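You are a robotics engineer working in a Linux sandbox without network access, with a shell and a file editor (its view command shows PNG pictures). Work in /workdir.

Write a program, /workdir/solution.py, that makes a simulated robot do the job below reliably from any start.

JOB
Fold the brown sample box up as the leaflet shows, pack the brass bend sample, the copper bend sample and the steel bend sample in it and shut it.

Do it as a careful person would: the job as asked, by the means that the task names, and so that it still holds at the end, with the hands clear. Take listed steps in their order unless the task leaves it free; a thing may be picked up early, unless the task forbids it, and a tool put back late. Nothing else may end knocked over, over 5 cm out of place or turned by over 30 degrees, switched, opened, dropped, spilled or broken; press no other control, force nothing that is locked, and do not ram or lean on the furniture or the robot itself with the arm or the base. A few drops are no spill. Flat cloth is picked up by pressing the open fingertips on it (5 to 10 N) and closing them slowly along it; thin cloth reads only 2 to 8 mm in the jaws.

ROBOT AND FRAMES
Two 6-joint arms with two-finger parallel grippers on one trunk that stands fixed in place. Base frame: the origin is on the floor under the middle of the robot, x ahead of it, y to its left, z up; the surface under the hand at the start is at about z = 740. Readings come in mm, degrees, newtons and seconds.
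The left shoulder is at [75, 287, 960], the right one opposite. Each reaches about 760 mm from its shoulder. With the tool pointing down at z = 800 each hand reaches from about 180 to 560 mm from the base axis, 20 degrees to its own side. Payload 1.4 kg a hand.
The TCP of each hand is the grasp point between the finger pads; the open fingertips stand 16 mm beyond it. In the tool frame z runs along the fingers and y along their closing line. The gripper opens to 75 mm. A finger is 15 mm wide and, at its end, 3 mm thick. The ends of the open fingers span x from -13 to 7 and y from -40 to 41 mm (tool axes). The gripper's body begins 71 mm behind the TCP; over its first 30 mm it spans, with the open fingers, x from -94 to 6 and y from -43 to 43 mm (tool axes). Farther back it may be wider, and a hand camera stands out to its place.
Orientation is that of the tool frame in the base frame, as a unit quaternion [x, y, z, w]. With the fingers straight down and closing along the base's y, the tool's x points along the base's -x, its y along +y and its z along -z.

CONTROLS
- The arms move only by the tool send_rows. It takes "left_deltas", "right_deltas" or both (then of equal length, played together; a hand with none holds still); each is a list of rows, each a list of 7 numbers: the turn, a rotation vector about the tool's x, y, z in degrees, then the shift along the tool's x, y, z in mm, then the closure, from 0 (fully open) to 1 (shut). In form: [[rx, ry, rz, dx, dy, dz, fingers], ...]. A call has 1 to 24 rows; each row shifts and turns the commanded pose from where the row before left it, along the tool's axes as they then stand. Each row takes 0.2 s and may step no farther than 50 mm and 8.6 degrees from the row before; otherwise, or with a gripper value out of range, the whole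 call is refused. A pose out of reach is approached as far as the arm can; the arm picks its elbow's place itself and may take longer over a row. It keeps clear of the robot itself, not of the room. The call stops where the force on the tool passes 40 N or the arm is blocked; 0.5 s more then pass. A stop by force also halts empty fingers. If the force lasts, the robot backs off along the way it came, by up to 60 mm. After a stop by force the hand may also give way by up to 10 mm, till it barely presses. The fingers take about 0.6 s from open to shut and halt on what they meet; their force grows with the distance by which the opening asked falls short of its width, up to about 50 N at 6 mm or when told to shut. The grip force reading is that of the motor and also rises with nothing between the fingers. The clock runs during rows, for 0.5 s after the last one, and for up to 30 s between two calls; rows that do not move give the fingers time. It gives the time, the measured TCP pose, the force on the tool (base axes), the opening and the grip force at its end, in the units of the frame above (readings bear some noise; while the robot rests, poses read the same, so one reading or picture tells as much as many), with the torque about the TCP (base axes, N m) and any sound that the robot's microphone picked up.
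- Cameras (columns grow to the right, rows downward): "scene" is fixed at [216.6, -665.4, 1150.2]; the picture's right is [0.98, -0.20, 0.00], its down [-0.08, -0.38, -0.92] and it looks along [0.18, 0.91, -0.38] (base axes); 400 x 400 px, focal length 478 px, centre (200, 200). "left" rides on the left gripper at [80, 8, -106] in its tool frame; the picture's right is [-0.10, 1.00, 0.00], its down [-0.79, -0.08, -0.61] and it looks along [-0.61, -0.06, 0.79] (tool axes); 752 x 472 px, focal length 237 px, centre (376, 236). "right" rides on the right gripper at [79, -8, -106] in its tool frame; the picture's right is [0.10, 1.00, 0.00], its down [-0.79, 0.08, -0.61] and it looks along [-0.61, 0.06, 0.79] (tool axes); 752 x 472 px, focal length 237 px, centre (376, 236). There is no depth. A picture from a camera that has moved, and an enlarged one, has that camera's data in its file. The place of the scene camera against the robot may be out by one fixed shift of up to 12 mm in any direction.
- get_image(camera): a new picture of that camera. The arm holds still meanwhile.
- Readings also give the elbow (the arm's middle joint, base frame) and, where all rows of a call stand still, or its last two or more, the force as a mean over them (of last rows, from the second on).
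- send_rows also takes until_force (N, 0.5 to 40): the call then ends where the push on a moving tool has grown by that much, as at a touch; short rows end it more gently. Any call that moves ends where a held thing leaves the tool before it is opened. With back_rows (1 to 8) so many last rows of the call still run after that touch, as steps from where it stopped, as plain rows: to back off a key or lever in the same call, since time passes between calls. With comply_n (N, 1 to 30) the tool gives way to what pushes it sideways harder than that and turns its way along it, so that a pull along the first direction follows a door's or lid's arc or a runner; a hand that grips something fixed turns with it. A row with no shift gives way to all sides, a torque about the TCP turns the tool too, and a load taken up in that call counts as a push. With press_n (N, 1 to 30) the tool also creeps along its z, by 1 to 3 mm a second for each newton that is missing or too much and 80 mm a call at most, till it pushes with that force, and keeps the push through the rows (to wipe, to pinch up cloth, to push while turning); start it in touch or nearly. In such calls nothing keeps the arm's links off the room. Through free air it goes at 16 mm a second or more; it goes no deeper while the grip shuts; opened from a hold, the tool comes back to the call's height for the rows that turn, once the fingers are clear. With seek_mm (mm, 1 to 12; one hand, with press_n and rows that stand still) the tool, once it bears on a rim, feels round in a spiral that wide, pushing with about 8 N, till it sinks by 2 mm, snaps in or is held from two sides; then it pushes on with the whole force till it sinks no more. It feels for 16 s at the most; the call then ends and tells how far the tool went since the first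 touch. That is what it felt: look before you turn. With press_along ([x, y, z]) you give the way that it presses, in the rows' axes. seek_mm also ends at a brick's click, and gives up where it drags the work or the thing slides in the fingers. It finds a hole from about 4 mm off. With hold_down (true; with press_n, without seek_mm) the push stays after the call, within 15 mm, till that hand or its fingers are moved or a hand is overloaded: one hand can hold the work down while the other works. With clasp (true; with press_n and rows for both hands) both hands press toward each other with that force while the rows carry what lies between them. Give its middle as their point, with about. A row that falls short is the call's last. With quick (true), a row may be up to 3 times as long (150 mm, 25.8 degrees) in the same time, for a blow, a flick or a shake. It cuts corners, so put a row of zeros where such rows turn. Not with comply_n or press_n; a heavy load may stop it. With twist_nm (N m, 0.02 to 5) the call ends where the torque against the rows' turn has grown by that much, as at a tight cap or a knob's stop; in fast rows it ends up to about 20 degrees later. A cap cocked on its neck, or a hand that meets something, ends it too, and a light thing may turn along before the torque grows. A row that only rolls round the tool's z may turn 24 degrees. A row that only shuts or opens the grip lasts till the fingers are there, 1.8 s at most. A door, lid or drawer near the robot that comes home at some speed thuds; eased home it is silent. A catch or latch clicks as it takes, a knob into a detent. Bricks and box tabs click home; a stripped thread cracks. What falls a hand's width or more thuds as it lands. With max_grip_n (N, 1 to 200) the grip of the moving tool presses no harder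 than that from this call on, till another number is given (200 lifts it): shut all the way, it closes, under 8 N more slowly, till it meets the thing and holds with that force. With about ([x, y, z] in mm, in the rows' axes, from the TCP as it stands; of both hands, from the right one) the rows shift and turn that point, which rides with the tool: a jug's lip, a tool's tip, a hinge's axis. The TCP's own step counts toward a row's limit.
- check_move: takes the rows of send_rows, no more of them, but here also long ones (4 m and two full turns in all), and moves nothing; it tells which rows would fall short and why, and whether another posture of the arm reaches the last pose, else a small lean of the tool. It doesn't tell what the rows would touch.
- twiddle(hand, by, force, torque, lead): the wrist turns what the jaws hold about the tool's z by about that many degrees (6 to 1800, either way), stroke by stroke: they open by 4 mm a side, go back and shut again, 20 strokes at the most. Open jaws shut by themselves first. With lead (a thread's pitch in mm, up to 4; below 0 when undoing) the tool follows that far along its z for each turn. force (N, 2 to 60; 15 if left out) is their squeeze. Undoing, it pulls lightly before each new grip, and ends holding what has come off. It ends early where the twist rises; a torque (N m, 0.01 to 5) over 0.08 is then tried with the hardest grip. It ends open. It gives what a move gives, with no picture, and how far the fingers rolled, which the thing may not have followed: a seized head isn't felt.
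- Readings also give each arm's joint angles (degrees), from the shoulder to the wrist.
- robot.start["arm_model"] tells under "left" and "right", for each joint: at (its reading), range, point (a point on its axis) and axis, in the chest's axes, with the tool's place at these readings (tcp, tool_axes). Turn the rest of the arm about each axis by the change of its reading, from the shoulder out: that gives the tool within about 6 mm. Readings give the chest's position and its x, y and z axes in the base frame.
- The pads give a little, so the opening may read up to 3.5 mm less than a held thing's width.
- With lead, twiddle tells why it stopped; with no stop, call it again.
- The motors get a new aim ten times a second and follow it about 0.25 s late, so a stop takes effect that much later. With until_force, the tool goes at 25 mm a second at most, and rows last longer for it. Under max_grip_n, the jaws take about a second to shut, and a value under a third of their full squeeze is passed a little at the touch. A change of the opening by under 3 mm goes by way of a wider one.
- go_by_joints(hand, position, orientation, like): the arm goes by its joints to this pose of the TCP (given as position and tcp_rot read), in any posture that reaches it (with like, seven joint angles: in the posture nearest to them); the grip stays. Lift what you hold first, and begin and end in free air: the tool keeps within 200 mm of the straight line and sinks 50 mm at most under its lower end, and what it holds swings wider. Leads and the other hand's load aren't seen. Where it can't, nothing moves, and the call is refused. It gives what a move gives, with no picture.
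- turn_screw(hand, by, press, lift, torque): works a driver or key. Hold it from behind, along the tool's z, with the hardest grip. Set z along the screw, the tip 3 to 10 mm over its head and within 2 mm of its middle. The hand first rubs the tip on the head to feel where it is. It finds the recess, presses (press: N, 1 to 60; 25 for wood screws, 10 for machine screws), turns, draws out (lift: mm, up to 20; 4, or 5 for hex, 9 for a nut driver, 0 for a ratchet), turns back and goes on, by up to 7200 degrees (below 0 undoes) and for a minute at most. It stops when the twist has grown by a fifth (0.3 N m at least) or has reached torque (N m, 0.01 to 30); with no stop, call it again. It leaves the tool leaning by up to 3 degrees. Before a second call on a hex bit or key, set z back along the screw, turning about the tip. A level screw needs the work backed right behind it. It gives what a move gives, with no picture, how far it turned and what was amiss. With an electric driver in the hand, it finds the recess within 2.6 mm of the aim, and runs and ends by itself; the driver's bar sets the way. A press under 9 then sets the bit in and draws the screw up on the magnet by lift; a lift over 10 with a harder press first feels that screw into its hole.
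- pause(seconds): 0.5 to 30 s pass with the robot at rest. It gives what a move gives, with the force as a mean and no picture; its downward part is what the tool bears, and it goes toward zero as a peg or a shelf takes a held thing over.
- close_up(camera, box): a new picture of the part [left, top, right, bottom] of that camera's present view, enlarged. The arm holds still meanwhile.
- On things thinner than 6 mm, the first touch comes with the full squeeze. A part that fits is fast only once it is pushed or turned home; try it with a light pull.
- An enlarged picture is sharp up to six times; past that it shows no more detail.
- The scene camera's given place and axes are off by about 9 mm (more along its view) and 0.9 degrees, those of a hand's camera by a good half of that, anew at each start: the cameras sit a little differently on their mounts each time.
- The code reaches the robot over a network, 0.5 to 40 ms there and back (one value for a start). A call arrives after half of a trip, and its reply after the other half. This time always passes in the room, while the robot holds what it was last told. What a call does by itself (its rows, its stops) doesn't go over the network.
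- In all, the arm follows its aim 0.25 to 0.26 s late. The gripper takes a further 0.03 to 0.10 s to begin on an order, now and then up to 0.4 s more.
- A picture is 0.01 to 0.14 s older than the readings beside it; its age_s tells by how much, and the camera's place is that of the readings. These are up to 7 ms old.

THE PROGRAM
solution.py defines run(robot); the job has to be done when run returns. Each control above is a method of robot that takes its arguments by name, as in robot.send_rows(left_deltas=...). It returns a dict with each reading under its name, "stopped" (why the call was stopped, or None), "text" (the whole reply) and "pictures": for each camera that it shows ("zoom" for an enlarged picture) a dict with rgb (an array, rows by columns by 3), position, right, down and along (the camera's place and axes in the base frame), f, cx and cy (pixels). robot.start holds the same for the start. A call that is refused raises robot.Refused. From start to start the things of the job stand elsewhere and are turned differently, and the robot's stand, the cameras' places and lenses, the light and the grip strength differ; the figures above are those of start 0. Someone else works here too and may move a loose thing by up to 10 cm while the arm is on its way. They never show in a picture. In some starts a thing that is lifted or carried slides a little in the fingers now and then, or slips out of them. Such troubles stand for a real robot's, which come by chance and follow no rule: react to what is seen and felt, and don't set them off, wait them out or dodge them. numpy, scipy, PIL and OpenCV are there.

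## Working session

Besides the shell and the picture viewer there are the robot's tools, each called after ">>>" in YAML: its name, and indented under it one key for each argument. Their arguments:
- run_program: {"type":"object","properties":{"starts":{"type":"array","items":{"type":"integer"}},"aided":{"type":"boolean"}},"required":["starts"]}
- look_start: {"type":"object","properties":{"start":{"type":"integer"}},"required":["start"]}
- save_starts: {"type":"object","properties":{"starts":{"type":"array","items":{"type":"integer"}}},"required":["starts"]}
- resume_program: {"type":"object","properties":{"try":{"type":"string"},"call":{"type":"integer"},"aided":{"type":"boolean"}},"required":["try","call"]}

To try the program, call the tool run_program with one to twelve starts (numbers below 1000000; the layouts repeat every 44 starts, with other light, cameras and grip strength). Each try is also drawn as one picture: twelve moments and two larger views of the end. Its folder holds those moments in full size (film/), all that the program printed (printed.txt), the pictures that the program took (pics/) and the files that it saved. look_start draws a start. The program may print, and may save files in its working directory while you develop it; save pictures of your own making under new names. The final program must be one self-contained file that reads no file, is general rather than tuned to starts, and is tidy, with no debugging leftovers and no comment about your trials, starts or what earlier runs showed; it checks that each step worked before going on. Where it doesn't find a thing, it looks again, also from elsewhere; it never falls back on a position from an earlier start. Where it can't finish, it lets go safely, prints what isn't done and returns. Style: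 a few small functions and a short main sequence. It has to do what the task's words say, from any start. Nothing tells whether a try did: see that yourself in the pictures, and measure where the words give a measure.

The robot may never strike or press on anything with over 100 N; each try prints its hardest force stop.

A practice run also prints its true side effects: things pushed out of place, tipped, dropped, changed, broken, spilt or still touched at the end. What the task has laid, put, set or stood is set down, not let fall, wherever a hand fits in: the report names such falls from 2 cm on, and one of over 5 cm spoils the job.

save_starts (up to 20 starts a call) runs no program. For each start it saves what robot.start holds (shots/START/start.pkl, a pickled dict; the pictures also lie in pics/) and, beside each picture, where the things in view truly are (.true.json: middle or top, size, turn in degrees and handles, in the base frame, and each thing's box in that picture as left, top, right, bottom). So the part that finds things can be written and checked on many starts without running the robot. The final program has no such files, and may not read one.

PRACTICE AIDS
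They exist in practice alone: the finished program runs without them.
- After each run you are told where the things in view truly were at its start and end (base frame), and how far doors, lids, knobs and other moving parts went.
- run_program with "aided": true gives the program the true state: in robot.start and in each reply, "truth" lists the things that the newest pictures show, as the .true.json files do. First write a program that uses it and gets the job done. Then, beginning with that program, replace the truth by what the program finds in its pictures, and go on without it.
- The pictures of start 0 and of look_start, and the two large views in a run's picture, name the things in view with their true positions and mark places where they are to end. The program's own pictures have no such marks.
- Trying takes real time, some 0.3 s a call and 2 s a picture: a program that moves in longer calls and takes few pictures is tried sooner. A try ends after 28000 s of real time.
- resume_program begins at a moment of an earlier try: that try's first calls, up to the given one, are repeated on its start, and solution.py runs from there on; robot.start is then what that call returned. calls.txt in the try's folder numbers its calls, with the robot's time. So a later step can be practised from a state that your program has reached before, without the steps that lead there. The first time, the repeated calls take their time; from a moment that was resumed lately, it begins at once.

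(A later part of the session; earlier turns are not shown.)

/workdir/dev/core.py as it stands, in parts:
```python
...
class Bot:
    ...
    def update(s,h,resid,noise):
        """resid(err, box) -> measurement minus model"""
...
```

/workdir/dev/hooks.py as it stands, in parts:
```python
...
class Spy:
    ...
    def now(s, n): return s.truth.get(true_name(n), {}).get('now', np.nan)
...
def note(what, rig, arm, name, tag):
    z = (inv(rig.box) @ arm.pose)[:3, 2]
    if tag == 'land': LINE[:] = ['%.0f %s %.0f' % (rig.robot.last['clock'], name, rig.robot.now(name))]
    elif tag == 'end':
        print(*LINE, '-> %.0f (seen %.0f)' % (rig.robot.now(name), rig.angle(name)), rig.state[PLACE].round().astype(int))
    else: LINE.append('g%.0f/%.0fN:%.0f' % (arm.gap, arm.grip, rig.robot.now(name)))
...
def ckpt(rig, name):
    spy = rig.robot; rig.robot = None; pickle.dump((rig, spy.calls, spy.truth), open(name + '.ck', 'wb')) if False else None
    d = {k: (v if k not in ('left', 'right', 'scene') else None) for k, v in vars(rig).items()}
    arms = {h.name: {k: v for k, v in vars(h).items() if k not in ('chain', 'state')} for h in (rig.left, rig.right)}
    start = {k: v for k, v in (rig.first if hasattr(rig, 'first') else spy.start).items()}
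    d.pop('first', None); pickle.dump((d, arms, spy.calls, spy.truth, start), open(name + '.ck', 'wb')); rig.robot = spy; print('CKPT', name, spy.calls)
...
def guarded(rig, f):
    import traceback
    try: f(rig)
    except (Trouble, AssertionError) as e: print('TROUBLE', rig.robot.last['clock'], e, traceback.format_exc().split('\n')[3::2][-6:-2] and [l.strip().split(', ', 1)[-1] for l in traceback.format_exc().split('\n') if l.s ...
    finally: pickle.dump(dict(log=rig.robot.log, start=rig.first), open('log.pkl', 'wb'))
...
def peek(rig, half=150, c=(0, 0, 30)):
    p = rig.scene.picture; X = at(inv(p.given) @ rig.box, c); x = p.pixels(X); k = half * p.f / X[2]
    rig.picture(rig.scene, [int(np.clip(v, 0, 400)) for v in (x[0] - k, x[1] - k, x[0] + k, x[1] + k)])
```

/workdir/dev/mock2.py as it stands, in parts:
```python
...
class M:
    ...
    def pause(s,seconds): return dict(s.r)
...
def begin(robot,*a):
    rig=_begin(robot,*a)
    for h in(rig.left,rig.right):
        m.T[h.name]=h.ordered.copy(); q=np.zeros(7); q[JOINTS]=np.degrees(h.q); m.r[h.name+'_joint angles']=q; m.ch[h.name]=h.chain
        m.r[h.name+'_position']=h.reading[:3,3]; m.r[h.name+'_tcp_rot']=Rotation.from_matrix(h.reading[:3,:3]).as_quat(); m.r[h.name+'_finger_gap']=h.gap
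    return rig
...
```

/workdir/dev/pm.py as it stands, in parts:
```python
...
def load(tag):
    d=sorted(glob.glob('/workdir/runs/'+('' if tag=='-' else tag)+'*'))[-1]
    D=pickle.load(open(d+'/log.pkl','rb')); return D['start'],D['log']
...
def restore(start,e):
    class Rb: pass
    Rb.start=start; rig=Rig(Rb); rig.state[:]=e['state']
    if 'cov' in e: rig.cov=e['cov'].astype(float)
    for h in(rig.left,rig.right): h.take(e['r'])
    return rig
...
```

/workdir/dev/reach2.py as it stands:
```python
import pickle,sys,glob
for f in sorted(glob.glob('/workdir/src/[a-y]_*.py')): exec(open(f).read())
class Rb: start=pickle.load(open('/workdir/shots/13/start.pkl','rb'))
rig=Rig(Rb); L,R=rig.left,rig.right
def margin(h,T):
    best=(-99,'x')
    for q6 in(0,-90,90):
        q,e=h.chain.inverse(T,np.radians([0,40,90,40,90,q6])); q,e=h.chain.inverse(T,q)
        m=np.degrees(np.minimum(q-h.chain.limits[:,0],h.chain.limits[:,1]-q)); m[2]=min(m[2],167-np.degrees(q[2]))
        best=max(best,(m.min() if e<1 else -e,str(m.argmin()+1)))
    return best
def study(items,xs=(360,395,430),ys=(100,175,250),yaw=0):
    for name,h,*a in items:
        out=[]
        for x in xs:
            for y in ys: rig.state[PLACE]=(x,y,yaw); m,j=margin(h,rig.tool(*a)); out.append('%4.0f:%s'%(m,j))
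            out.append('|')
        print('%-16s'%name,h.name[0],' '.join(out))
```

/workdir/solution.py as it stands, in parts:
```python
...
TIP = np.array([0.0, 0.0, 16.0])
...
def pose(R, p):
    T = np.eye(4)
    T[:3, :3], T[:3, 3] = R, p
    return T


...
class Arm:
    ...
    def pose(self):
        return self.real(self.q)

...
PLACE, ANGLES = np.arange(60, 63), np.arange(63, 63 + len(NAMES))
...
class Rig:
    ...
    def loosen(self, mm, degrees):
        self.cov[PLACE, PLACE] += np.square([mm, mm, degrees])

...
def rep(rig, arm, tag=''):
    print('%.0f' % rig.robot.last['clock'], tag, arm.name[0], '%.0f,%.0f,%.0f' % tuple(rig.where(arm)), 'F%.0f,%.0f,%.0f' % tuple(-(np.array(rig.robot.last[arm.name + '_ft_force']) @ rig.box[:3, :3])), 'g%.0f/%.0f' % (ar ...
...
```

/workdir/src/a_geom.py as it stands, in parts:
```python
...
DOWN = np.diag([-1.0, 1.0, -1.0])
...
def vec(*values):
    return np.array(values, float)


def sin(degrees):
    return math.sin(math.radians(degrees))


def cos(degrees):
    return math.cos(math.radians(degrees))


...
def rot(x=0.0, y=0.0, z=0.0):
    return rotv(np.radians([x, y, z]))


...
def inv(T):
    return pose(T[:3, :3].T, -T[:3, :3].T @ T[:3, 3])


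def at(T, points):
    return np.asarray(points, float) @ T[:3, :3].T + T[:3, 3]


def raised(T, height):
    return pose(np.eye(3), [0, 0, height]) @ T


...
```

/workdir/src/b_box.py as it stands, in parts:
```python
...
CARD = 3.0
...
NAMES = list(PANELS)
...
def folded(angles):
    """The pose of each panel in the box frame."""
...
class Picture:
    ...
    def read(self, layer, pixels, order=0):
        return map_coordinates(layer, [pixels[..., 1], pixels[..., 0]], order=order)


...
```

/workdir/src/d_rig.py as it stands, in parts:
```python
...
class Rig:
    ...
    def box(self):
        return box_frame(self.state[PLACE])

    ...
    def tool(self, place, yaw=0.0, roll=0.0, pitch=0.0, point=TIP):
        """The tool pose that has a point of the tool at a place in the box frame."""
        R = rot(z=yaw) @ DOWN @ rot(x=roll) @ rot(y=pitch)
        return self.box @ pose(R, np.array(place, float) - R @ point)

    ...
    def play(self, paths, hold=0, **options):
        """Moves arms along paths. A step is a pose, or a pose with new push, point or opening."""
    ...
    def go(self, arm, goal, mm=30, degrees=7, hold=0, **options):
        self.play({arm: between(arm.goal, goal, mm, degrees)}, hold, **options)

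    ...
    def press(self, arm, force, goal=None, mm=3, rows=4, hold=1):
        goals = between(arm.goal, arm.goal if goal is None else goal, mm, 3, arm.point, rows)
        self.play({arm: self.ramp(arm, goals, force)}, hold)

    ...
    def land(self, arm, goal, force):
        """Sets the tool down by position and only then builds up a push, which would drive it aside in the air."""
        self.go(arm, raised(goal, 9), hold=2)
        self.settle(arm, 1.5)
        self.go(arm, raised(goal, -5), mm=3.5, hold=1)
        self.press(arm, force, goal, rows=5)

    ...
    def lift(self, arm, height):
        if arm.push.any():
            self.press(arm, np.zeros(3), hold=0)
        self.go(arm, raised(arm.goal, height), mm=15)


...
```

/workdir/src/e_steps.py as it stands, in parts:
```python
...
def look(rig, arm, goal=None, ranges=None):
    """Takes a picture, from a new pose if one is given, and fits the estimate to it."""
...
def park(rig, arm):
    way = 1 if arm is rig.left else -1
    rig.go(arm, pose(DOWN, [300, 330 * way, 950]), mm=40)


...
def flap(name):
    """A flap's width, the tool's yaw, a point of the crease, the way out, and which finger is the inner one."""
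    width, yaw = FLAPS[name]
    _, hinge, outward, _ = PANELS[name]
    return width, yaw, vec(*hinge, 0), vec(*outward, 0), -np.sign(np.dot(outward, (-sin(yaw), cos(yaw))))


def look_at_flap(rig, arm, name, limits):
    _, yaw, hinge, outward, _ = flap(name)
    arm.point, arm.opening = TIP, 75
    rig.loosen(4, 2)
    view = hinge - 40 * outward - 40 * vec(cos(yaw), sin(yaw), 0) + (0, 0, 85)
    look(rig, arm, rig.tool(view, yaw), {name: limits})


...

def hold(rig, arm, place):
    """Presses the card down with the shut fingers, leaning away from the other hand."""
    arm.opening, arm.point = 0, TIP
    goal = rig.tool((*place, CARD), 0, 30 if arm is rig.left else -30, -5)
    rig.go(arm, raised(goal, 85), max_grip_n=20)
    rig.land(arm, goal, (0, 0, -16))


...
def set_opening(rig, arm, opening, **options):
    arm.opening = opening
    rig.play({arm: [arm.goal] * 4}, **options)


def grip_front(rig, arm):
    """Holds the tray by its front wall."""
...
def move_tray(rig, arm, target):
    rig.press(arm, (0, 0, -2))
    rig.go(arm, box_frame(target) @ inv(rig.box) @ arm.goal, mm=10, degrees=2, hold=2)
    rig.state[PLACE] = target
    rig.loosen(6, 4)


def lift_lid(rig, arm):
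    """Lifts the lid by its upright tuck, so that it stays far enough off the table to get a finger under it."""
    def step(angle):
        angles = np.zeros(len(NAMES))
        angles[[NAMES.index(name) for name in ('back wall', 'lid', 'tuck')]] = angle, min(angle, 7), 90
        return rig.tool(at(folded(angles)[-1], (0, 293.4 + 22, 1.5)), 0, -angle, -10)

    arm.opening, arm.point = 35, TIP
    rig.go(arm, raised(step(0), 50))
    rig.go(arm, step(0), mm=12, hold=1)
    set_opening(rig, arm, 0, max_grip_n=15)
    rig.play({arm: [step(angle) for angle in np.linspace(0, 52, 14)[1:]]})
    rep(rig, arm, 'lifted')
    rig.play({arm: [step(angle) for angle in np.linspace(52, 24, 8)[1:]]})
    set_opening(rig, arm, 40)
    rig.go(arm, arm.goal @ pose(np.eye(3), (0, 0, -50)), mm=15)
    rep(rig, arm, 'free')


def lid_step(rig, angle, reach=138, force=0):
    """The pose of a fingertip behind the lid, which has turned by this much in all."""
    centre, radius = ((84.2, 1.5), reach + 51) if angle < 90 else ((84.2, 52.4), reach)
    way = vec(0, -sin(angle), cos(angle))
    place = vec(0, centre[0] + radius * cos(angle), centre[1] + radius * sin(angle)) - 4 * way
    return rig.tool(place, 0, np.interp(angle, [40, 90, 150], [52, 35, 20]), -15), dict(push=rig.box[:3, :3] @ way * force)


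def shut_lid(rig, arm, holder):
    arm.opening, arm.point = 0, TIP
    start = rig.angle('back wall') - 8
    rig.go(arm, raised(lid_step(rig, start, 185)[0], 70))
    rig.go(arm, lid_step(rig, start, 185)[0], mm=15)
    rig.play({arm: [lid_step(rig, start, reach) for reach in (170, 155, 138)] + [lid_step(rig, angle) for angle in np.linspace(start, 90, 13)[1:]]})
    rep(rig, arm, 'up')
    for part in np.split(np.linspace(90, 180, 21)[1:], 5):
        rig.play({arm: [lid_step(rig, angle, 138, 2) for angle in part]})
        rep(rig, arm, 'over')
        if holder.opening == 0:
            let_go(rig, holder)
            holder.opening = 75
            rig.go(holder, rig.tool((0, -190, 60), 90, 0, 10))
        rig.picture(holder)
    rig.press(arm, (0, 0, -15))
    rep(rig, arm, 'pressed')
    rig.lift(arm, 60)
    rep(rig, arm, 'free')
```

```bash
cd /workdir
python3 - <<'E'
p='src/e_steps.py'; s=open(p).read()
new='''def curl(rig, arm, name, most):
    """Bends a flap further with one hand.

    The inner fingertip stands on the card inside the crease, the outer finger closes on the flap's edge,
    and the hand rolls about the inner tip. The crease keeps about half of the bend.
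    """
    width, yaw, hinge, outward, inner = flap(name)
    start = max(rig.angle(name), 0)
    edge = width * cos(start) + 1.5 * sin(start)
    inset = min((71.5 if start < 10 else 68) - edge, 54)

    def step(roll, gap, squeeze=0):
        point = vec(0, inner * (gap / 2 + 2.5), 16)
        return rig.tool(hinge - outward * inset + (0, 0, CARD), yaw, inner * roll, 0, point), dict(point=point, opening=min(gap - squeeze, 75))

    level, steepest = -2.3 if start < 6 else -1.0, 26
    goal, changes = step(level, 75)
    vars(arm).update(changes)
    rig.go(arm, raised(goal, 75))
    rig.land(arm, goal, (0, 0, -22))
    rig.press(arm, outward * (2 * outward[0] - 2) + (0, 0, -22), rows=2, hold=0)
    note('pinch', rig, arm, name, 'land')
    touch = inset + edge - 2.5
    rig.play({arm: [step(level, gap, 6) for gap in np.linspace(75, touch, 4)[1:]]}, max_grip_n=13)
    note('pinch', rig, arm, name, 'shut')
    way = []
    for roll in np.linspace(level, steepest, 7)[1:]:
        rise = min(width * sin(start) + inset * sin(roll), width)
        way.append((roll, math.sqrt(width ** 2 - rise ** 2) + inset * cos(roll) - 1))
    rig.play({arm: [step(*place, 5) for place in way]}, max_grip_n=12)
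    note('pinch', rig, arm, name, '')
    if start > 10:
        rig.play({arm: [step(steepest, gap, 4) for gap in np.linspace(arm.gap, inset * cos(steepest), 6)[1:]]})
        note('pinch', rig, arm, name, '')
    way = [(steepest, arm.gap)]
    if start > 42:
        radius = inset * sin(steepest) + 1.5
        for angle in np.linspace(90 + steepest, most, 9)[1:]:
            across, up = inset + radius * cos(angle) + 1.5 * sin(angle), radius * sin(angle) - 1.5 * cos(angle) - 1.5
            way.append((math.degrees(math.atan2(up, across)), math.hypot(across, up) - 2.5))
        for part in (way[1:5], way[5:]):
            rig.play({arm: [step(*place, 2) for place in part]}, 1, max_grip_n=15)
            note('pinch', rig, arm, name, '')
    back = way[::-2] + [(steepest * t, way[0][1] + min(2 * (1 - t), 1) * (75 - way[0][1])) for t in np.linspace(1, 0, 7)[1:]]
    rig.play({arm: [step(*place, -6) for place in back]})
    rig.lift(arm, 65)
    look_at_flap(rig, arm, name, (0, start + 10, 100))
    note('pinch', rig, arm, name, 'end')


def hold('''
s=s.replace("def hold(",new); open(p,'w').write(s)
E
cat > dev/x8.py <<'E'
def job(rig):
    L, R = rig.left, rig.right
    park(rig, R)
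    for n in ('near wing', 'far wing', 'tuck'):
        look_at_flap(rig, L, n, (0, 15, 40))
        for k in range(5):
            curl(rig, L, n, 182)
            if rig.robot.now(n) > 85: break
    ckpt(rig, 'flaps'); park(rig, L); peek(rig, 220, (0, 100, 30))
def run(robot): guarded(begin(robot, '059_start13/pulled'), job)
E
sh dev/mk2 x8 13 30
```

```text
CKPT flaps 1027
time 289.0999999999999
```

>>> resume_program:
  try: "059_start13"
  call: 635
  aided: true

```text
start 13: the program ran to its end; ended at 777 s after 323 calls; force stops 0; side effects: none; picture: runs/061_start13/film.png
truly, at the start (base frame, mm): brown sample box middle [410.0, 108.0, 742.0], turned -9.0 degrees; brass bend sample middle [328.0, -221.0, 749.0], turned 119.0 degrees; brown sample box inside top [411.0, 110.0, 743.0], turned -9.0 degrees; copper bend sample middle [410.0, -242.0, 749.0], turned 131.0 degrees; steel bend sample middle [470.0, -155.0, 749.0], turned -16.0 degrees; brown sample box left front ear middle [289.0, 16.0, 742.0], turned to 0.0 degrees (shut 90.0, open 0.0); brown sample box left side middle [307.0, 125.0, 742.0], turned to -0.0 degrees (shut 90.0, open 0.0); brown sample box front wall middle [393.0, 0.0, 742.0], turned to 0.0 degrees (shut 90.0, open 0.0); brown sample box wall top middle [388.0, -29.0, 742.0], turned to 0.0 degrees (shut 90.0, open 0.0); brown sample box inner wall middle [383.0, -57.0, 742.0], turned to 0.0 degrees (shut 90.0, open 0.0); brown sample box left back ear middle [325.0, 233.0, 742.0], turned to -0.0 degrees (shut 90.0, open 0.0); brown sample box back wall middle [428.0, 216.0, 742.0], turned to -0.1 degrees (shut 90.0, open 0.0); brown sample box right front ear middle [496.0, -17.0, 742.0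], turned to 0.0 degrees (shut 90.0, open 0.0); brown sample box right side middle [514.0, 91.0, 742.0], turned to -0.0 degrees (shut 90.0, open 0.0); brown sample box left lid wing middle [353.0, 338.0, 741.0], turned to 0.0 degrees (shut 90.0, open 0.0); brown sample box right back ear middle [531.0, 199.0, 742.0], turned to -0.0 degrees (shut 90.0, open 0.0)
truly, at the end (base frame, mm): brown sample box middle [359.0, -11.0, 742.0], turned 7.0 degrees; brass bend sample middle [328.0, -221.0, 749.0], turned 119.0 degrees; brown sample box inside top [359.0, -10.0, 743.0], turned 7.0 degrees; copper bend sample middle [410.0, -242.0, 749.0], turned 131.0 degrees; steel bend sample middle [470.0, -155.0, 749.0], turned -15.0 degrees; brown sample box lid flap middle [323.0, 278.0, 762.0], turned to 93.8 degrees (shut 90.0, open 0.0); brown sample box left lid wing middle [258.0, 195.0, 761.0], turned to 90.9 degrees (shut 90.0, open 0.0); brown sample box lid middle [332.0, 201.0, 741.0], turned to 0.0 degrees (shut 90.0, open 0.0); brown sample box right lid wing middle [424.0, 216.0, 750.0], turned to 24.1 degrees (shut 90.0, open 0.0); brown sample box wall top middle [369.0, -92.0, 793.0], turned to 80.5 degrees (shut 90.0, open 0.0); brown sample box front wall middle [369.0, -95.0, 767.0], turned to 89.5 degrees (shut 90.0, open 0.0); brown sample box inner wall middle [369.0, -88.0, 768.0], turned to 98.6 degrees (shut 90.0, open 0.0); brown sample box back wall middle [345.0, 98.0, 742.0], turned to -0.0 degrees (shut 90.0, open 0.0); brown sample box left back ear middle [298.0, 62.0, 768.0], turned to 90.5 degrees (shut 90.0, open 0.0); brown sample box right back ear middle [400.0, 75.0, 768.0], turned to 90.5 degrees (shut 90.0, open 0.0); brown sample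 box right front ear middle [419.0, -85.0, 768.0], turned to 89.6 degrees (shut 90.0, open 0.0)
truly, parts that move: brown sample box left front ear turns from 90 (shut) to 0 (open) degrees: 0 at the start, 0 to 89.6 on the way, 89.6 at the end; brown sample box left side turns from 90 (shut) to 0 (open) degrees: -0 at the start, -0 to 88.8 on the way, 88.7 at the end; brown sample box front wall turns from 90 (shut) to 0 (open) degrees: 0 at the start, 0 to 89.5 on the way, 89.5 at the end; brown sample box wall top turns from 90 (shut) to 0 (open) degrees: 0 at the start, 0 to 80.5 on the way, 80.5 at the end; brown sample box inner wall turns from 90 (shut) to 0 (open) degrees: 0 at the start, 0 to 98.7 on the way, 98.6 at the end; brown sample box left back ear turns from 90 (shut) to 0 (open) degrees: -0 at the start, -0 to 91.4 on the way, 90.5 at the end; brown sample box back wall turns from 90 (shut) to 0 (open) degrees: -0.1 at the start, -0.2 to -0 on the way, -0 at the end; brown sample box right front ear turns from 90 (shut) to 0 (open) degrees: 0 at the start, 0 to 89.6 on the way, 89.6 at the end
552 near wing 18 g66/14N:20 g55/6N:63 g42/8N:60 -> 30 (seen 30) [393   5  -2]
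570 near wing 30 g61/3N:39 g49/0N:81 g25/0N:112 -> 55 (seen 55) [393   5  -2]
589 near wing 55 g62/0N:58 g34/0N:121 g35/0N:119 g22/0N:152 g21/16N:172 -> 92 (seen 92) [394   4  -2]
616 far wing 16 g62/13N:17 g55/0N:56 g39/14N:39 -> 19 (seen 21) [385   1   0]
637 far wing 19 g60/2N:19 g54/0N:49 g39/10N:38 -> 18 (seen 20) [377  -1   2]
657 far wing 18 g62/11N:18 g54/4N:54 g39/13N:41 -> 20 (seen 22) [369  -4   3]
678 far wing 20 g62/11N:20 g53/2N:56 g39/8N:42 -> 22 (seen 24) [360  -7   5]
697 far wing 22 g61/8N:22 g52/0N:62 g38/14N:50 -> 24 (seen 27) [352 -10   7]
719 tuck 14 g64/16N:14 g55/7N:58 g44/7N:55 -> 27 (seen 26) [349 -16   7]
739 tuck 27 g63/9N:28 g48/0N:80 g26/0N:111 -> 55 (seen 55) [349 -15   7]
759 tuck 55 g60/1N:60 g34/0N:124 g34/0N:124 g23/0N:152 g21/14N:172 -> 94 (seen 95) [350 -13   7]
CKPT flaps 955
```

```bash
cd /workdir
cat > dev/lg2.py <<'E'
# usage: lg2.py RUN arm t0 t1 : tips (box frame), roll, force per call
import sys
exec(open('/workdir/dev/pm.py').read().split("if __name__")[0])
start,L=load(sys.argv[1]); t0,t1=map(float,sys.argv[3:5])
for i,e in enumerate(L):
    if t0<=e['r']['clock']<=t1 and e['kind']=='send_rows':
        rig=restore(start,e); h=getattr(rig,sys.argv[2]); a=e['arms'][h.name]; B=inv(rig.box)
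        T=B@h.pose; G=B@a['goal']; f=lambda v:','.join('%.0f'%x for x in v)
        tips=[f(at(T,(0,s*(h.gap/2+1.2),16))) for s in(1,-1)]
        print('%.1f'%e['r']['clock'],'tips',*tips,'roll %.0f/%.0f'%(np.degrees(np.arcsin(T[2,1])),np.degrees(np.arcsin(G[2,1]))),'err',f(at(T,a['point'])-at(G,a['point'])),'F',f(-np.array(e['r'][h.name+'_ft_force'])@rig.box[:3,:3]),'push',f(a['push']@rig.box[:3,:3]),'g%.0f/%.0f/%.0fN'%(h.gap,a['opening'],h.grip),'off%.0f'%np.linalg.norm(h.reading[:3,3]-L[min(i+1,len(L)-1)]['arms'][h.name]['ordered'][:3,3]),{k[:9]:round(v) for k,v in e['true'].items() if any(w in k for w in sys.argv[5:])})
E
python3 dev/lg2.py 061 left 541 550 "near wing"; echo; python3 dev/lg2.py 061 left 604 614 "far wing"; echo; python3 dev/lg2.py 061 left 707 717 tuck
```

```text
542.0 tips 2,174,108 -75,174,108 roll -0/-0 err 0,0,-2 F 4,-2,0 push 0,0,0 g75/75/0N off2 {'near wing': 18}
543.7 tips 6,270,83 -71,270,83 roll 0/-0 err 2,2,-2 F -3,1,1 push 0,0,0 g75/75/0N off7 {'near wing': 18}
545.2 tips -48,232,76 -125,233,76 roll 1/1 err 2,4,-2 F -2,1,0 push 0,0,0 g75/75/0N off7 {'near wing': 18}
546.8 tips -48,231,10 -126,231,9 roll 1/1 err 2,3,-2 F 0,-0,-1 push 0,0,0 g75/75/0N off5 {'near wing': 18}
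547.7 tips -50,229,11 -127,228,10 roll 1/1 err 0,1,-1 F 1,-1,2 push 0,0,0 g75/75/0N off11 {'near wing': 18}
549.3 tips -48,228,3 -125,227,1 roll 1/1 err 2,-0,5 F 2,-0,-10 push 0,0,0 g75/75/0N off11 {'near wing': 18}

604.9 tips 3,272,82 -74,272,82 roll 0/0 err -1,4,-3 F 4,-0,0 push 0,0,0 g74/75/0N off5 {'far wing': 16}
606.9 tips 71,270,83 -6,271,83 roll 0/0 err -2,2,-2 F 3,-0,-0 push 0,0,0 g74/75/0N off4 {'far wing': 16}
608.6 tips 127,228,75 50,228,76 roll -0/-1 err 0,0,-2 F 5,-1,-0 push 0,0,0 g74/75/0N off7 {'far wing': 16}
610.2 tips 128,228,11 52,228,12 roll -1/-1 err 1,-0,-0 F -1,-0,-2 push 0,0,0 g74/75/0N off13 {'far wing': 16}
611.1 tips 125,229,10 48,229,11 roll -1/-1 err -2,1,-1 F -3,0,1 push 0,0,0 g74/75/0N off11 {'far wing': 16}
612.1 tips 125,227,10 48,227,12 roll -1/-1 err -2,-1,-0 F -2,0,1 push 0,0,0 g74/75/0N off16 {'far wing': 16}
613.7 tips 129,227,2 52,226,3 roll -0/-1 err 2,-2,5 F 1,0,-5 push 0,0,0 g74/75/0N off17 {'far wing': 16}

707.8 tips 72,267,83 -5,267,83 roll 0/0 err -1,-1,-2 F -3,1,0 push 0,0,0 g75/75/0N off6 {'tuck': 14}
712.0 tips -39,290,84 -39,213,84 roll -0/0 err 1,-2,-1 F -2,1,0 push 0,0,0 g75/75/0N off4 {'tuck': 14}
713.5 tips -2,344,74 -0,267,75 roll -1/-1 err -0,-1,-3 F 2,-0,-1 push 0,0,0 g75/75/0N off7 {'tuck': 14}
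715.1 tips -0,344,9 -0,267,11 roll -1/-1 err -0,-0,-1 F -0,-0,-2 push 0,0,0 g75/75/0N off6 {'tuck': 14}
716.7 tips -1,344,1 -1,267,3 roll -2/-1 err -1,-0,5 F 1,-1,-7 push 0,0,0 g75/75/0N off10 {'tuck': 14}
```

```bash
cd /workdir; python3 dev/lg2.py 061 left 550 562 "near wing"; echo; python3 dev/lg2.py 061 left 614 627 "far wing"; echo; python3 dev/lg2.py 061 left 717 728 tuck
```

```text
551.1 tips -54,229,1 -131,228,-0 roll 0/1 err -4,1,-2 F -3,1,-15 push 0,0,-22 g75/75/0N off58 {'near wing': 18}
552.1 tips -49,228,2 -126,228,-0 roll 1/1 err 1,-0,-1 F -0,-1,-16 push 4,-0,-22 g75/75/0N off32 {'near wing': 18}
553.2 tips -49,228,1 -117,228,-0 roll 1/1 err 1,0,-2 F 4,-1,-22 push 4,-0,-22 g66/60/14N off32 {'near wing': 20}
555.1 tips -47,228,1 -99,228,25 roll -25/-26 err 5,-0,-3 F 6,-1,-22 push 4,-0,-22 g55/54/6N off62 {'near wing': 63}
556.7 tips -59,229,0 -97,229,23 roll -30/-26 err -17,1,2 F 8,0,-22 push 4,-0,-22 g42/19/8N off88 {'near wing': 60}
558.7 tips -64,228,2 -141,228,6 roll -4/0 err -14,0,-2 F 3,2,-24 push 4,-0,-22 g74/75/0N off20 {'near wing': 30}
560.0 tips -54,227,5 -131,227,5 roll -0/0 err -4,-1,2 F -1,1,0 push 0,0,0 g75/75/0N off6 {'near wing': 30}
561.6 tips -48,225,66 -126,225,65 roll 1/0 err 2,-3,-2 F 1,1,2 push 0,0,0 g75/75/0N off11 {'near wing': 30}

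615.5 tips 128,226,-0 51,226,0 roll -0/-1 err 1,-2,-3 F -3,1,-18 push 0,0,-22 g74/75/0N off51 {'far wing': 16}
616.4 tips 128,226,-0 51,226,0 roll -0/-1 err 1,-2,-3 F -3,1,-18 push 0,0,-22 g74/75/0N off51 {'far wing': 16}
617.6 tips 116,225,-1 52,225,-0 roll -1/-1 err 0,-3,-3 F -2,1,-19 push 0,0,-22 g62/60/13N off52 {'far wing': 17}
619.4 tips 98,226,23 46,226,-1 roll 24/26 err -6,-2,-5 F -4,-1,-13 push 0,0,-22 g55/53/0N off87 {'far wing': 56}
621.0 tips 88,224,18 51,224,-1 roll 28/26 err 9,-4,-1 F -6,-0,-11 push 0,0,-22 g39/19/14N off101 {'far wing': 39}
622.9 tips 134,225,1 57,225,-1 roll 2/0 err 7,-3,-4 F 1,-0,-20 push 0,0,-22 g75/75/0N off69 {'far wing': 19}
624.3 tips 131,224,4 54,225,4 roll 1/0 err 4,-3,0 F 4,-1,-2 push 0,0,0 g75/75/0N off10 {'far wing': 19}
625.9 tips 126,223,63 49,224,63 roll -0/0 err -1,-4,-5 F 0,-0,3 push 0,0,0 g75/75/0N off19 {'far wing': 19}

718.4 tips -0,347,-0 -1,269,1 roll -1/-1 err -1,2,-2 F 1,1,-15 push 0,0,-22 g75/75/0N off24 {'tuck': 14}
719.4 tips -0,345,0 -1,268,2 roll -1/-1 err -1,1,-1 F -1,-1,-16 push 0,-2,-22 g75/75/0N off20 {'tuck': 14}
720.6 tips -1,336,-0 -1,269,1 roll -1/-1 err -1,1,-2 F -1,-3,-20 push 0,-2,-22 g64/60/16N off18 {'tuck': 14}
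722.4 tips -1,319,26 -0,267,1 roll 25/26 err -0,-1,-3 F 1,-3,-22 push 0,-2,-22 g55/53/7N off41 {'tuck': 58}
723.9 tips -1,317,24 -1,276,1 roll 30/26 err -1,18,2 F -0,-8,-21 push 0,-2,-22 g44/21/7N off66 {'tuck': 55}
725.9 tips -2,357,7 -1,281,2 roll 4/0 err -1,13,-2 F -2,-4,-21 push 0,-2,-22 g74/75/0N off22 {'tuck': 27}
727.3 tips 3,349,5 3,272,5 roll 0/0 err 3,4,2 F -1,1,-0 push 0,0,0 g75/75/0N off9 {'tuck': 27}
```

```bash
cd /workdir; python3 - <<'E'
p='src/e_steps.py'; s=open(p).read()
s=s.replace("    if start > 10:\n        rig.play({arm: [step(steepest","    if rise > 0.7 * width:\n        rig.play({arm: [step(steepest")
old=s[s.index("    back = way[::-2]"):s.index("    rig.lift(arm, 65)\n    look_at_flap(rig, arm, name, (0, start + 10")]
s=s.replace(old,"""    back = way[::-2] + [(steepest, gap) for gap in np.linspace(way[0][1], 75, 4)[1:]]
    rig.play({arm: [step(*place, -6) for place in back]})
""")
s=s.replace("""    rig.press(arm, outward * (2 * outward[0] - 2) + (0, 0, -22), rows=2, hold=0)
    note('pinch', rig, arm, name, 'land')
    touch""","""    rig.press(arm, outward * (2.5 * outward[0] - 1.5) + (0, 0, -22), rows=2, hold=0)
    note('pinch', rig, arm, name, 'land')
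    touch""")
open(p,'w').write(s)
E
cat > dev/x8.py <<'E'
def job(rig):
    L, R = rig.left, rig.right
    for n in ('far wing',):
        look_at_flap(rig, L, n, (0, 15, 40))
        for k in range(4):
            curl(rig, L, n, 182)
            if rig.robot.now(n) > 85: break
        assert rig.robot.now(n) > 85
    park(rig, L); rig.loosen(4, 2); look(rig, R, rig.tool((-20, -110, 100), 0, -10, -10)); grip_front(rig, R); ckpt(rig, 'flaps')
    look(rig, L, rig.tool((-30, 250, 110), 0, 0, 0)); print(rig.state[PLACE])
    lift_lid(rig, L); L.opening = 75; look(rig, L, rig.tool((-60, 230, 200), 0, 0, 10), {'back wall': (10, 25, 45)}); print(rig.angle('back wall')); ckpt(rig, 'lifted')
    shut_lid(rig, L, R); park(rig, L); peek(rig); rig.robot.pause(seconds=5); peek(rig)
def run(robot): guarded(begin(robot, '061_start13/flaps'), job)
E
sh dev/mk2 x8 13 30; sed "s/assert rig.robot.now(n) > 85/pass/" -i solution.py; python3 dev/mock2.py 13
```

```text
TROUBLE 72.80000000000001  []
time 72.80000000000001
CKPT flaps 1067
[349.9 -13.    6.8]
TROUBLE 89.60000000000002 the left hand cannot reach ['line 1150, in job', 'line 1033, in lift_lid', 'line 487, in play']
time 89.60000000000002
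lift_lid body left 19
lift_lid>set_opening body left 19
```

```bash
cd /workdir; cat > /tmp/r.py <<'E'
exec(open('/workdir/dev/reach2.py').read())
def tuck(a):
    an=np.zeros(len(NAMES)); an[[NAMES.index(n) for n in ('back wall','lid','tuck')]]=a,min(a,7),90
    return at(folded(an)[-1],(0,315,1.5))
it=[]
for a in (0,30,45):
  for p in (-10,-25,-35): it.append(('lift %d p%d'%(a,p),L,tuck(a),0,-a,p))
def lidp(a,reach=138):
    c,r=((84.2,1.5),reach+51) if a<90 else ((84.2,52.4),reach)
    return vec(0,c[0]+r*cos(a),c[1]+r*sin(a))
for a,r in ((15,52),(50,48),(90,35),(135,25),(180,20)):
  for p in (-15,-30): it.append(('lid %d p%d'%(a,p),L,lidp(a),0,r,p))
study(it,xs=(350,385,420),ys=(0,60,120))
E
python3 /tmp/r.py
```

```text
lift 0 p-10      l   38:3   39:3   43:3 |   47:3   48:3   52:3 |   57:3   58:3   58:4 |
lift 0 p-25      l   21:3   22:3   27:3 |   29:3   31:3   35:3 |   38:3   39:3   44:3 |
lift 0 p-35      l   10:3   12:3   17:3 |   18:3   20:3   25:3 |   27:3   28:3   33:3 |
lift 30 p-10     l   29:4   37:4   45:4 |   28:4   36:4   43:4 |   26:4   34:4   41:4 |
lift 30 p-25     l   45:3   37:3   31:3 |   48:4   44:3   39:3 |   49:4   51:3   47:3 |
lift 30 p-35     l   34:3   25:3   20:3 |   40:3   32:3   27:3 |   46:3   39:3   34:3 |
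lift 45 p-10     l    4:4   15:4   27:4 |    3:4   14:4   26:4 |    0:4   13:4   25:4 |
lift 45 p-25     l   22:4   34:4   39:5 |   24:4   37:4   39:5 |   25:4   38:5   40:5 |
lift 45 p-35     l   33:5   34:5   29:3 |   34:5   35:5   35:3 |   34:5   36:5   41:5 |
lid 15 p-15      l   35:5   36:5   28:4 |   34:5   36:5   27:4 |   35:5   35:5   25:4 |
lid 15 p-30      l   23:3   30:5   31:5 |   30:3   30:5   30:5 |   34:5   31:5   30:5 |
lid 50 p-15      l   39:3   38:5   28:4 |   40:5   38:5   29:4 |   40:5   38:5   28:4 |
lid 50 p-30      l   21:3   29:3   34:5 |   28:3   35:3   34:5 |   36:3   38:5   35:5 |
lid 90 p-15      l   48:3   46:3   44:4 |   56:3   51:4   44:4 |   54:4   49:4   42:4 |
lid 90 p-30      l   33:3   30:3   31:3 |   40:3   37:3   38:3 |   47:3   45:3   45:3 |
lid 135 p-15     l   60:4   52:3   46:3 |   57:4   58:4   54:3 |   53:4   55:4   54:4 |
lid 135 p-30     l   47:3   38:3   31:3 |   53:3   44:3   38:3 |   60:3   52:3   45:3 |
lid 180 p-15     l   63:3   51:3   42:3 |   67:4   59:3   51:3 |   63:4   67:4   60:3 |
lid 180 p-30     l   50:3   38:3   28:3 |   57:3   45:3   35:3 |   64:3   52:3   43:3 |
```

```bash
cd /workdir; sed -i 's/(0, 293.4 + 22, 1.5)), 0, -angle, -10)/(0, 293.4 + 22, 1.5)), 0, -angle, -10 - angle \/ 3)/' src/e_steps.py; sh dev/mk2 x8; sed "s/assert rig.robot.now(n) > 85/pass/" -i solution.py; python3 dev/mock2.py 13;  sh dev/mk2 x8
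```

```text
CKPT flaps 1067
[349.9 -13.    6.8]
25.0
CKPT lifted 1085
time 127.09999999999998
lift_lid body left 19
lift_lid>set_opening body left 19
lift_lid arms -32
lift_lid J4 left 1
shut_lid body left -2
shut_lid arms -37
park arms -35
```

```bash
cd /workdir; python3 - <<'E'
p='src/e_steps.py'; s=open(p).read()
old=s[s.index("def lift_lid("):s.index("def lid_step(")]
new='''def lift_lid(rig, arm):
    """Lifts the lid by its upright tuck, so that it stays far enough off the table to get a finger under it."""
    def step(angle, tuck):
        angles = np.zeros(len(NAMES))
        angles[[NAMES.index(name) for name in ('back wall', 'lid', 'tuck')]] = angle, min(angle, 7), tuck
        return rig.tool(at(folded(angles)[-1], (0, 293.4 + 20, 1.5)), 0, 90 - tuck - angle - min(angle, 7), -10)

    arm.opening, arm.point = 35, TIP
    rig.go(arm, raised(step(0, 90), 50))
    rig.go(arm, step(0, 90), mm=12, hold=1)
    set_opening(rig, arm, 0, max_grip_n=20)
    rig.play({arm: [step(65 * t, 90 - 60 * t) for t in np.linspace(0, 1, 17)[1:]]})
    rep(rig, arm, 'lifted')
    rig.play({arm: [step(65 - 38 * t, 30 + 68 * t) for t in np.linspace(0, 1, 11)[1:]]})
    rep(rig, arm, 'lowered')
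    set_opening(rig, arm, 40)
    rig.go(arm, arm.goal @ pose(np.eye(3), (0, 0, -50)), mm=15)
    rep(rig, arm, 'free')


'''
s=s.replace(old,new).replace("rig.tool((0, -190, 60), 90, 0, 10)","rig.tool((0, -200, 50), 0, -25, -10)"); open(p,'w').write(s)
p='dev/x8.py'; s=open(p).read()
s=s.replace("grip_front(rig, R); ckpt","grip_front(rig, R); move_tray(rig, R, vec(390, 20, 0)); rig.press(R, (0, 0, -6)); ckpt"); open(p,'w').write(s)
E
sh dev/mk2 x8; sed "s/assert rig.robot.now(n) > 85/pass/" -i solution.py; python3 dev/mock2.py 13;  sh dev/mk2 x8
```

```text
CKPT flaps 1073
[390.  20.   0.]
25.0
CKPT lifted 1091
time 131.2
lift_lid arms 18
look arms 14
```

>>> resume_program:
  try: "061_start13"
  call: 955
  aided: true

```text
start 13: the program ran to its end; ended at 850 s after 103 calls; force stops 0; side effects: none; picture: runs/062_start13/film.png
truly, at the start (base frame, mm): brown sample box middle [410.0, 108.0, 742.0], turned -9.0 degrees; brass bend sample middle [328.0, -221.0, 749.0], turned 119.0 degrees; brown sample box inside top [411.0, 110.0, 743.0], turned -9.0 degrees; copper bend sample middle [410.0, -242.0, 749.0], turned 131.0 degrees; steel bend sample middle [470.0, -155.0, 749.0], turned -16.0 degrees; brown sample box left front ear middle [289.0, 16.0, 742.0], turned to 0.0 degrees (shut 90.0, open 0.0); brown sample box left side middle [307.0, 125.0, 742.0], turned to -0.0 degrees (shut 90.0, open 0.0); brown sample box front wall middle [393.0, 0.0, 742.0], turned to 0.0 degrees (shut 90.0, open 0.0); brown sample box wall top middle [388.0, -29.0, 742.0], turned to 0.0 degrees (shut 90.0, open 0.0); brown sample box inner wall middle [383.0, -57.0, 742.0], turned to 0.0 degrees (shut 90.0, open 0.0); brown sample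 box left back ear middle [325.0, 233.0, 742.0], turned to -0.0 degrees (shut 90.0, open 0.0); brown sample box back wall middle [428.0, 216.0, 742.0], turned to -0.1 degrees (shut 90.0, open 0.0); brown sample box right front ear middle [496.0, -17.0, 742.0], turned to 0.0 degrees (shut 90.0, open 0.0); brown sample box right side middle [514.0, 91.0, 742.0], turned to -0.0 degrees (shut 90.0, open 0.0); brown sample box left lid wing middle [353.0, 338.0, 741.0], turned to 0.0 degrees (shut 90.0, open 0.0); brown sample box right back ear middle [531.0, 199.0, 742.0], turned to -0.0 degrees (shut 90.0, open 0.0)
truly, at the end (base frame, mm): brown sample box middle [358.0, -13.0, 742.0], turned 8.0 degrees; brass bend sample middle [328.0, -221.0, 749.0], turned 119.0 degrees; brown sample box inside top [358.0, -12.0, 743.0], turned 8.0 degrees; copper bend sample middle [410.0, -242.0, 749.0], turned 131.0 degrees; steel bend sample middle [470.0, -155.0, 749.0], turned -15.0 degrees; brown sample box lid flap middle [316.0, 275.0, 762.0], turned to 93.8 degrees (shut 90.0, open 0.0); brown sample box lid middle [327.0, 199.0, 741.0], turned to 0.1 degrees (shut 90.0, open 0.0); brown sample box right lid wing middle [417.0, 215.0, 752.0], turned to 31.2 degrees (shut 90.0, open 0.0); brown sample box left lid wing middle [254.0, 191.0, 761.0], turned to 90.9 degrees (shut 90.0, open 0.0); brown sample box back wall middle [343.0, 95.0, 742.0], turned to -0.1 degrees (shut 90.0, open 0.0); brown sample box right back ear middle [397.0, 74.0, 768.0], turned to 90.5 degrees (shut 90.0, open 0.0); brown sample box left back ear middle [296.0, 59.0, 768.0], turned to 90.4 degrees (shut 90.0, open 0.0); brown sample box right side middle [437.0, -2.0, 767.0], turned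 to 88.7 degrees (shut 90.0, open 0.0); brown sample box wall top middle [370.0, -93.0, 793.0], turned to 80.5 degrees (shut 90.0, open 0.0); brown sample box left side middle [280.0, -25.0, 767.0], turned to 88.7 degrees (shut 90.0, open 0.0); brown sample box front wall middle [371.0, -97.0, 767.0], turned to 89.5 degrees (shut 90.0, open 0.0)
truly, parts that move: brown sample box left front ear turns from 90 (shut) to 0 (open) degrees: 0 at the start, 0 to 89.6 on the way, 89.6 at the end; brown sample box left side turns from 90 (shut) to 0 (open) degrees: -0 at the start, -0 to 88.8 on the way, 88.7 at the end; brown sample box front wall turns from 90 (shut) to 0 (open) degrees: 0 at the start, 0 to 89.5 on the way, 89.5 at the end; brown sample box wall top turns from 90 (shut) to 0 (open) degrees: 0 at the start, 0 to 80.5 on the way, 80.5 at the end; brown sample box inner wall turns from 90 (shut) to 0 (open) degrees: 0 at the start, 0 to 98.7 on the way, 98.6 at the end; brown sample box left back ear turns from 90 (shut) to 0 (open) degrees: -0 at the start, -0 to 91.4 on the way, 90.4 at the end; brown sample box back wall turns from 90 (shut) to 0 (open) degrees: -0.1 at the start, -0.2 to -0 on the way, -0.1 at the end; brown sample box right front ear turns from 90 (shut) to 0 (open) degrees: 0 at the start, 0 to 0 on the way, 0 at the end
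788 far wing 24 g62/8N:26 g56/0N:58 -> 30 (seen 24) [351 -13   7]
807 far wing 30 g60/1N:30 g52/4N:59 -> 30 (seen 22) [351 -13   8]
824 far wing 30 g61/6N:33 g52/2N:49 -> 30 (seen 23) [350 -14   8]
841 far wing 30 g62/0N:30 g52/2N:66 -> 31 (seen 25) [351 -14   8]
TROUBLE 849.8  ['line 1148, in job']
```

```bash
cd /workdir
python3 - <<'E'
p='src/e_steps.py'; s=open(p).read()
s=s.replace("view = hinge - 40 * outward - 40 * vec(cos(yaw), sin(yaw), 0) + (0, 0, 85)","view = hinge + (48 - 20 * outward[0]) * outward + 30 * vec(cos(yaw), sin(yaw), 0) + (0, 0, 85)")
s=s.replace("rig.play({arm: [step(*place, 5) for place in way]}, max_grip_n=12)","rig.play({arm: [step(*place, 7) for place in way]}, max_grip_n=12)")
open(p,'w').write(s)
E
python3 - <<'E'
import numpy as np
exec(open('/workdir/src/a_geom.py').read())
for yaw in (0,-90): print(yaw,(rot(z=yaw)@DOWN@[80,8,0]).round(), vec(cos(yaw), sin(yaw), 0).round())
E
```

```text
0 [-80.   8.   0.] [1. 0. 0.]
-90 [ 8. 80.  0.] [ 0. -1.  0.]
```

```bash
cd /workdir; sed -i 's/outward + 30 \* vec(cos(yaw)/outward + 20 * vec(cos(yaw)/' src/e_steps.py; sed -i "s/begin(robot, '061_start13\/flaps')/begin(robot, '061_start13\/flaps')/" dev/x8.py; sh dev/mk2 x8
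```

```text
(no output)
```

>>> resume_program:
  try: "061_start13"
  call: 955
  aided: true

```text
start 13: the program ran to its end; ended at 941 s after 204 calls; force stops 0; side effects: none; picture: runs/063_start13/film.png
truly, at the start (base frame, mm): brown sample box middle [410.0, 108.0, 742.0], turned -9.0 degrees; brass bend sample middle [328.0, -221.0, 749.0], turned 119.0 degrees; brown sample box inside top [411.0, 110.0, 743.0], turned -9.0 degrees; copper bend sample middle [410.0, -242.0, 749.0], turned 131.0 degrees; steel bend sample middle [470.0, -155.0, 749.0], turned -16.0 degrees; brown sample box left front ear middle [289.0, 16.0, 742.0], turned to 0.0 degrees (shut 90.0, open 0.0); brown sample box left side middle [307.0, 125.0, 742.0], turned to -0.0 degrees (shut 90.0, open 0.0); brown sample box front wall middle [393.0, 0.0, 742.0], turned to 0.0 degrees (shut 90.0, open 0.0); brown sample box wall top middle [388.0, -29.0, 742.0], turned to 0.0 degrees (shut 90.0, open 0.0); brown sample box inner wall middle [383.0, -57.0, 742.0], turned to 0.0 degrees (shut 90.0, open 0.0); brown sample box left back ear middle [325.0, 233.0, 742.0], turned to -0.0 degrees (shut 90.0, open 0.0); brown sample box back wall middle [428.0, 216.0, 742.0], turned to -0.1 degrees (shut 90.0, open 0.0); brown sample box right front ear middle [496.0, -17.0, 742.0], turned to 0.0 degrees (shut 90.0, open 0.0); brown sample box right side middle [514.0, 91.0, 742.0], turned to -0.0 degrees (shut 90.0, open 0.0); brown sample box left lid wing middle [353.0, 338.0, 741.0], turned to 0.0 degrees (shut 90.0, open 0.0); brown sample box right back ear middle [531.0, 199.0, 742.0], turned to -0.0 degrees (shut 90.0, open 0.0)
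truly, at the end (base frame, mm): brown sample box middle [419.0, -121.0, 741.0], turned 9.0 degrees; brass bend sample middle [327.0, -222.0, 749.0], turned 119.0 degrees; brown sample box inside top [419.0, -119.0, 743.0], turned 9.0 degrees; copper bend sample middle [411.0, -243.0, 749.0], turned 129.0 degrees; steel bend sample middle [487.0, -215.0, 749.0], turned 9.0 degrees; brown sample box left front ear middle [382.0, -208.0, 768.0], turned to 89.6 degrees (shut 90.0, open 0.0); brown sample box wall top middle [431.0, -201.0, 793.0], turned to 80.3 degrees (shut 90.0, open 0.0); brown sample box inner wall middle [431.0, -197.0, 768.0], turned to 98.8 degrees (shut 90.0, open 0.0); brown sample box front wall middle [432.0, -204.0, 767.0], turned to 89.5 degrees (shut 90.0, open 0.0); brown sample box left side middle [341.0, -132.0, 767.0], turned to 88.8 degrees (shut 90.0, open 0.0); brown sample box right side middle [498.0, -109.0, 767.0], turned to 88.8 degrees (shut 90.0, open 0.0); brown sample box left back ear middle [357.0, -48.0, 768.0], turned to 90.3 degrees (shut 90.0, open 0.0); brown sample box right back ear middle [458.0, -33.0, 768.0], turned to 90.3 degrees (shut 90.0, open 0.0); brown sample box back wall middle [404.0, -18.0, 758.0], turned to 38.9 degrees (shut 90.0, open 0.0); brown sample box left lid wing middle [321.0, 36.0, 845.0], turned to 90.7 degrees (shut 90.0, open 0.0); brown sample box lid middle [393.0, 58.0, 829.0], turned to 5.1 degrees (shut 90.0, open 0.0)
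truly, parts that move: brown sample box left front ear turns from 90 (shut) to 0 (open) degrees: 0 at the start, 0 to 89.9 on the way, 89.6 at the end; brown sample box left side turns from 90 (shut) to 0 (open) degrees: -0 at the start, -0 to 88.8 on the way, 88.8 at the end; brown sample box front wall turns from 90 (shut) to 0 (open) degrees: 0 at the start, 0 to 90.3 on the way, 89.5 at the end; brown sample box wall top turns from 90 (shut) to 0 (open) degrees: 0 at the start, 0 to 80.9 on the way, 80.3 at the end; brown sample box inner wall turns from 90 (shut) to 0 (open) degrees: 0 at the start, 0 to 99.6 on the way, 98.8 at the end; brown sample box left back ear turns from 90 (shut) to 0 (open) degrees: -0 at the start, -0 to 90.5 on the way, 90.3 at the end; brown sample box back wall turns from 90 (shut) to 0 (open) degrees: -0.1 at the start, -0.2 to 84.2 on the way, 38.9 at the end; brown sample box right front ear turns from 90 (shut) to 0 (open) degrees: 0 at the start, 0 to 89.9 on the way, 89.6 at the end
788 far wing 24 g61/7N:26 g50/2N:67 g36/11N:55 -> 31 (seen 33) [343 -17   9]
808 far wing 31 g62/5N:36 g42/0N:89 g24/0N:112 -> 56 (seen 57) [343 -17   9]
826 far wing 56 g61/2N:61 g35/2N:123 g36/0N:115 g24/2N:136 g20/8N:93 -> 71 (seen 72) [333 -21  10]
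851 far wing 71 g60/0N:76 g40/0N:133 g44/0N:122 g32/1N:144 g25/3N:172 -> 94 (seen 102) [331 -20  10]
CKPT flaps 1099
[387.   16.4   0.9]
900 lifted l -0,156,215 F2,-2,2 g2/23 NS=89 FS=89 NFE=90 FFE=90 NBE=90 FBE=90 FW=90 WT=81 IW=100 L=12 NWg=91 FWg=93 T=32
902 lowered l -2,249,129 F-0,-1,-2 g2/22 L=4 T=98
905 free l -8,216,163 F3,-2,-0 g40/0 L=-1 T=84
15.016358418160525
CKPT lifted 1119
916 up l -3,88,190 F4,-0,-0 g0/0 L=10
917 over l -6,42,182 F4,-2,1 g0/0 L=19
924 over l -6,4,162 F3,-2,1 g0/0 BW=77 L=10
926 over l -9,-23,130 F3,-4,0 g0/0 BW=83
927 over l -5,-43,99 F1,-1,-4 g0/0 BW=81 L=12
928 over l -7,-44,48 F-1,-0,-1 g0/0 BW=84
930 pressed l -14,-24,22 F-1,0,-3 g0/0 BW=76 L=17
933 free l 1,-48,111 F-0,-1,2 g0/0 BW=66 L=8
```

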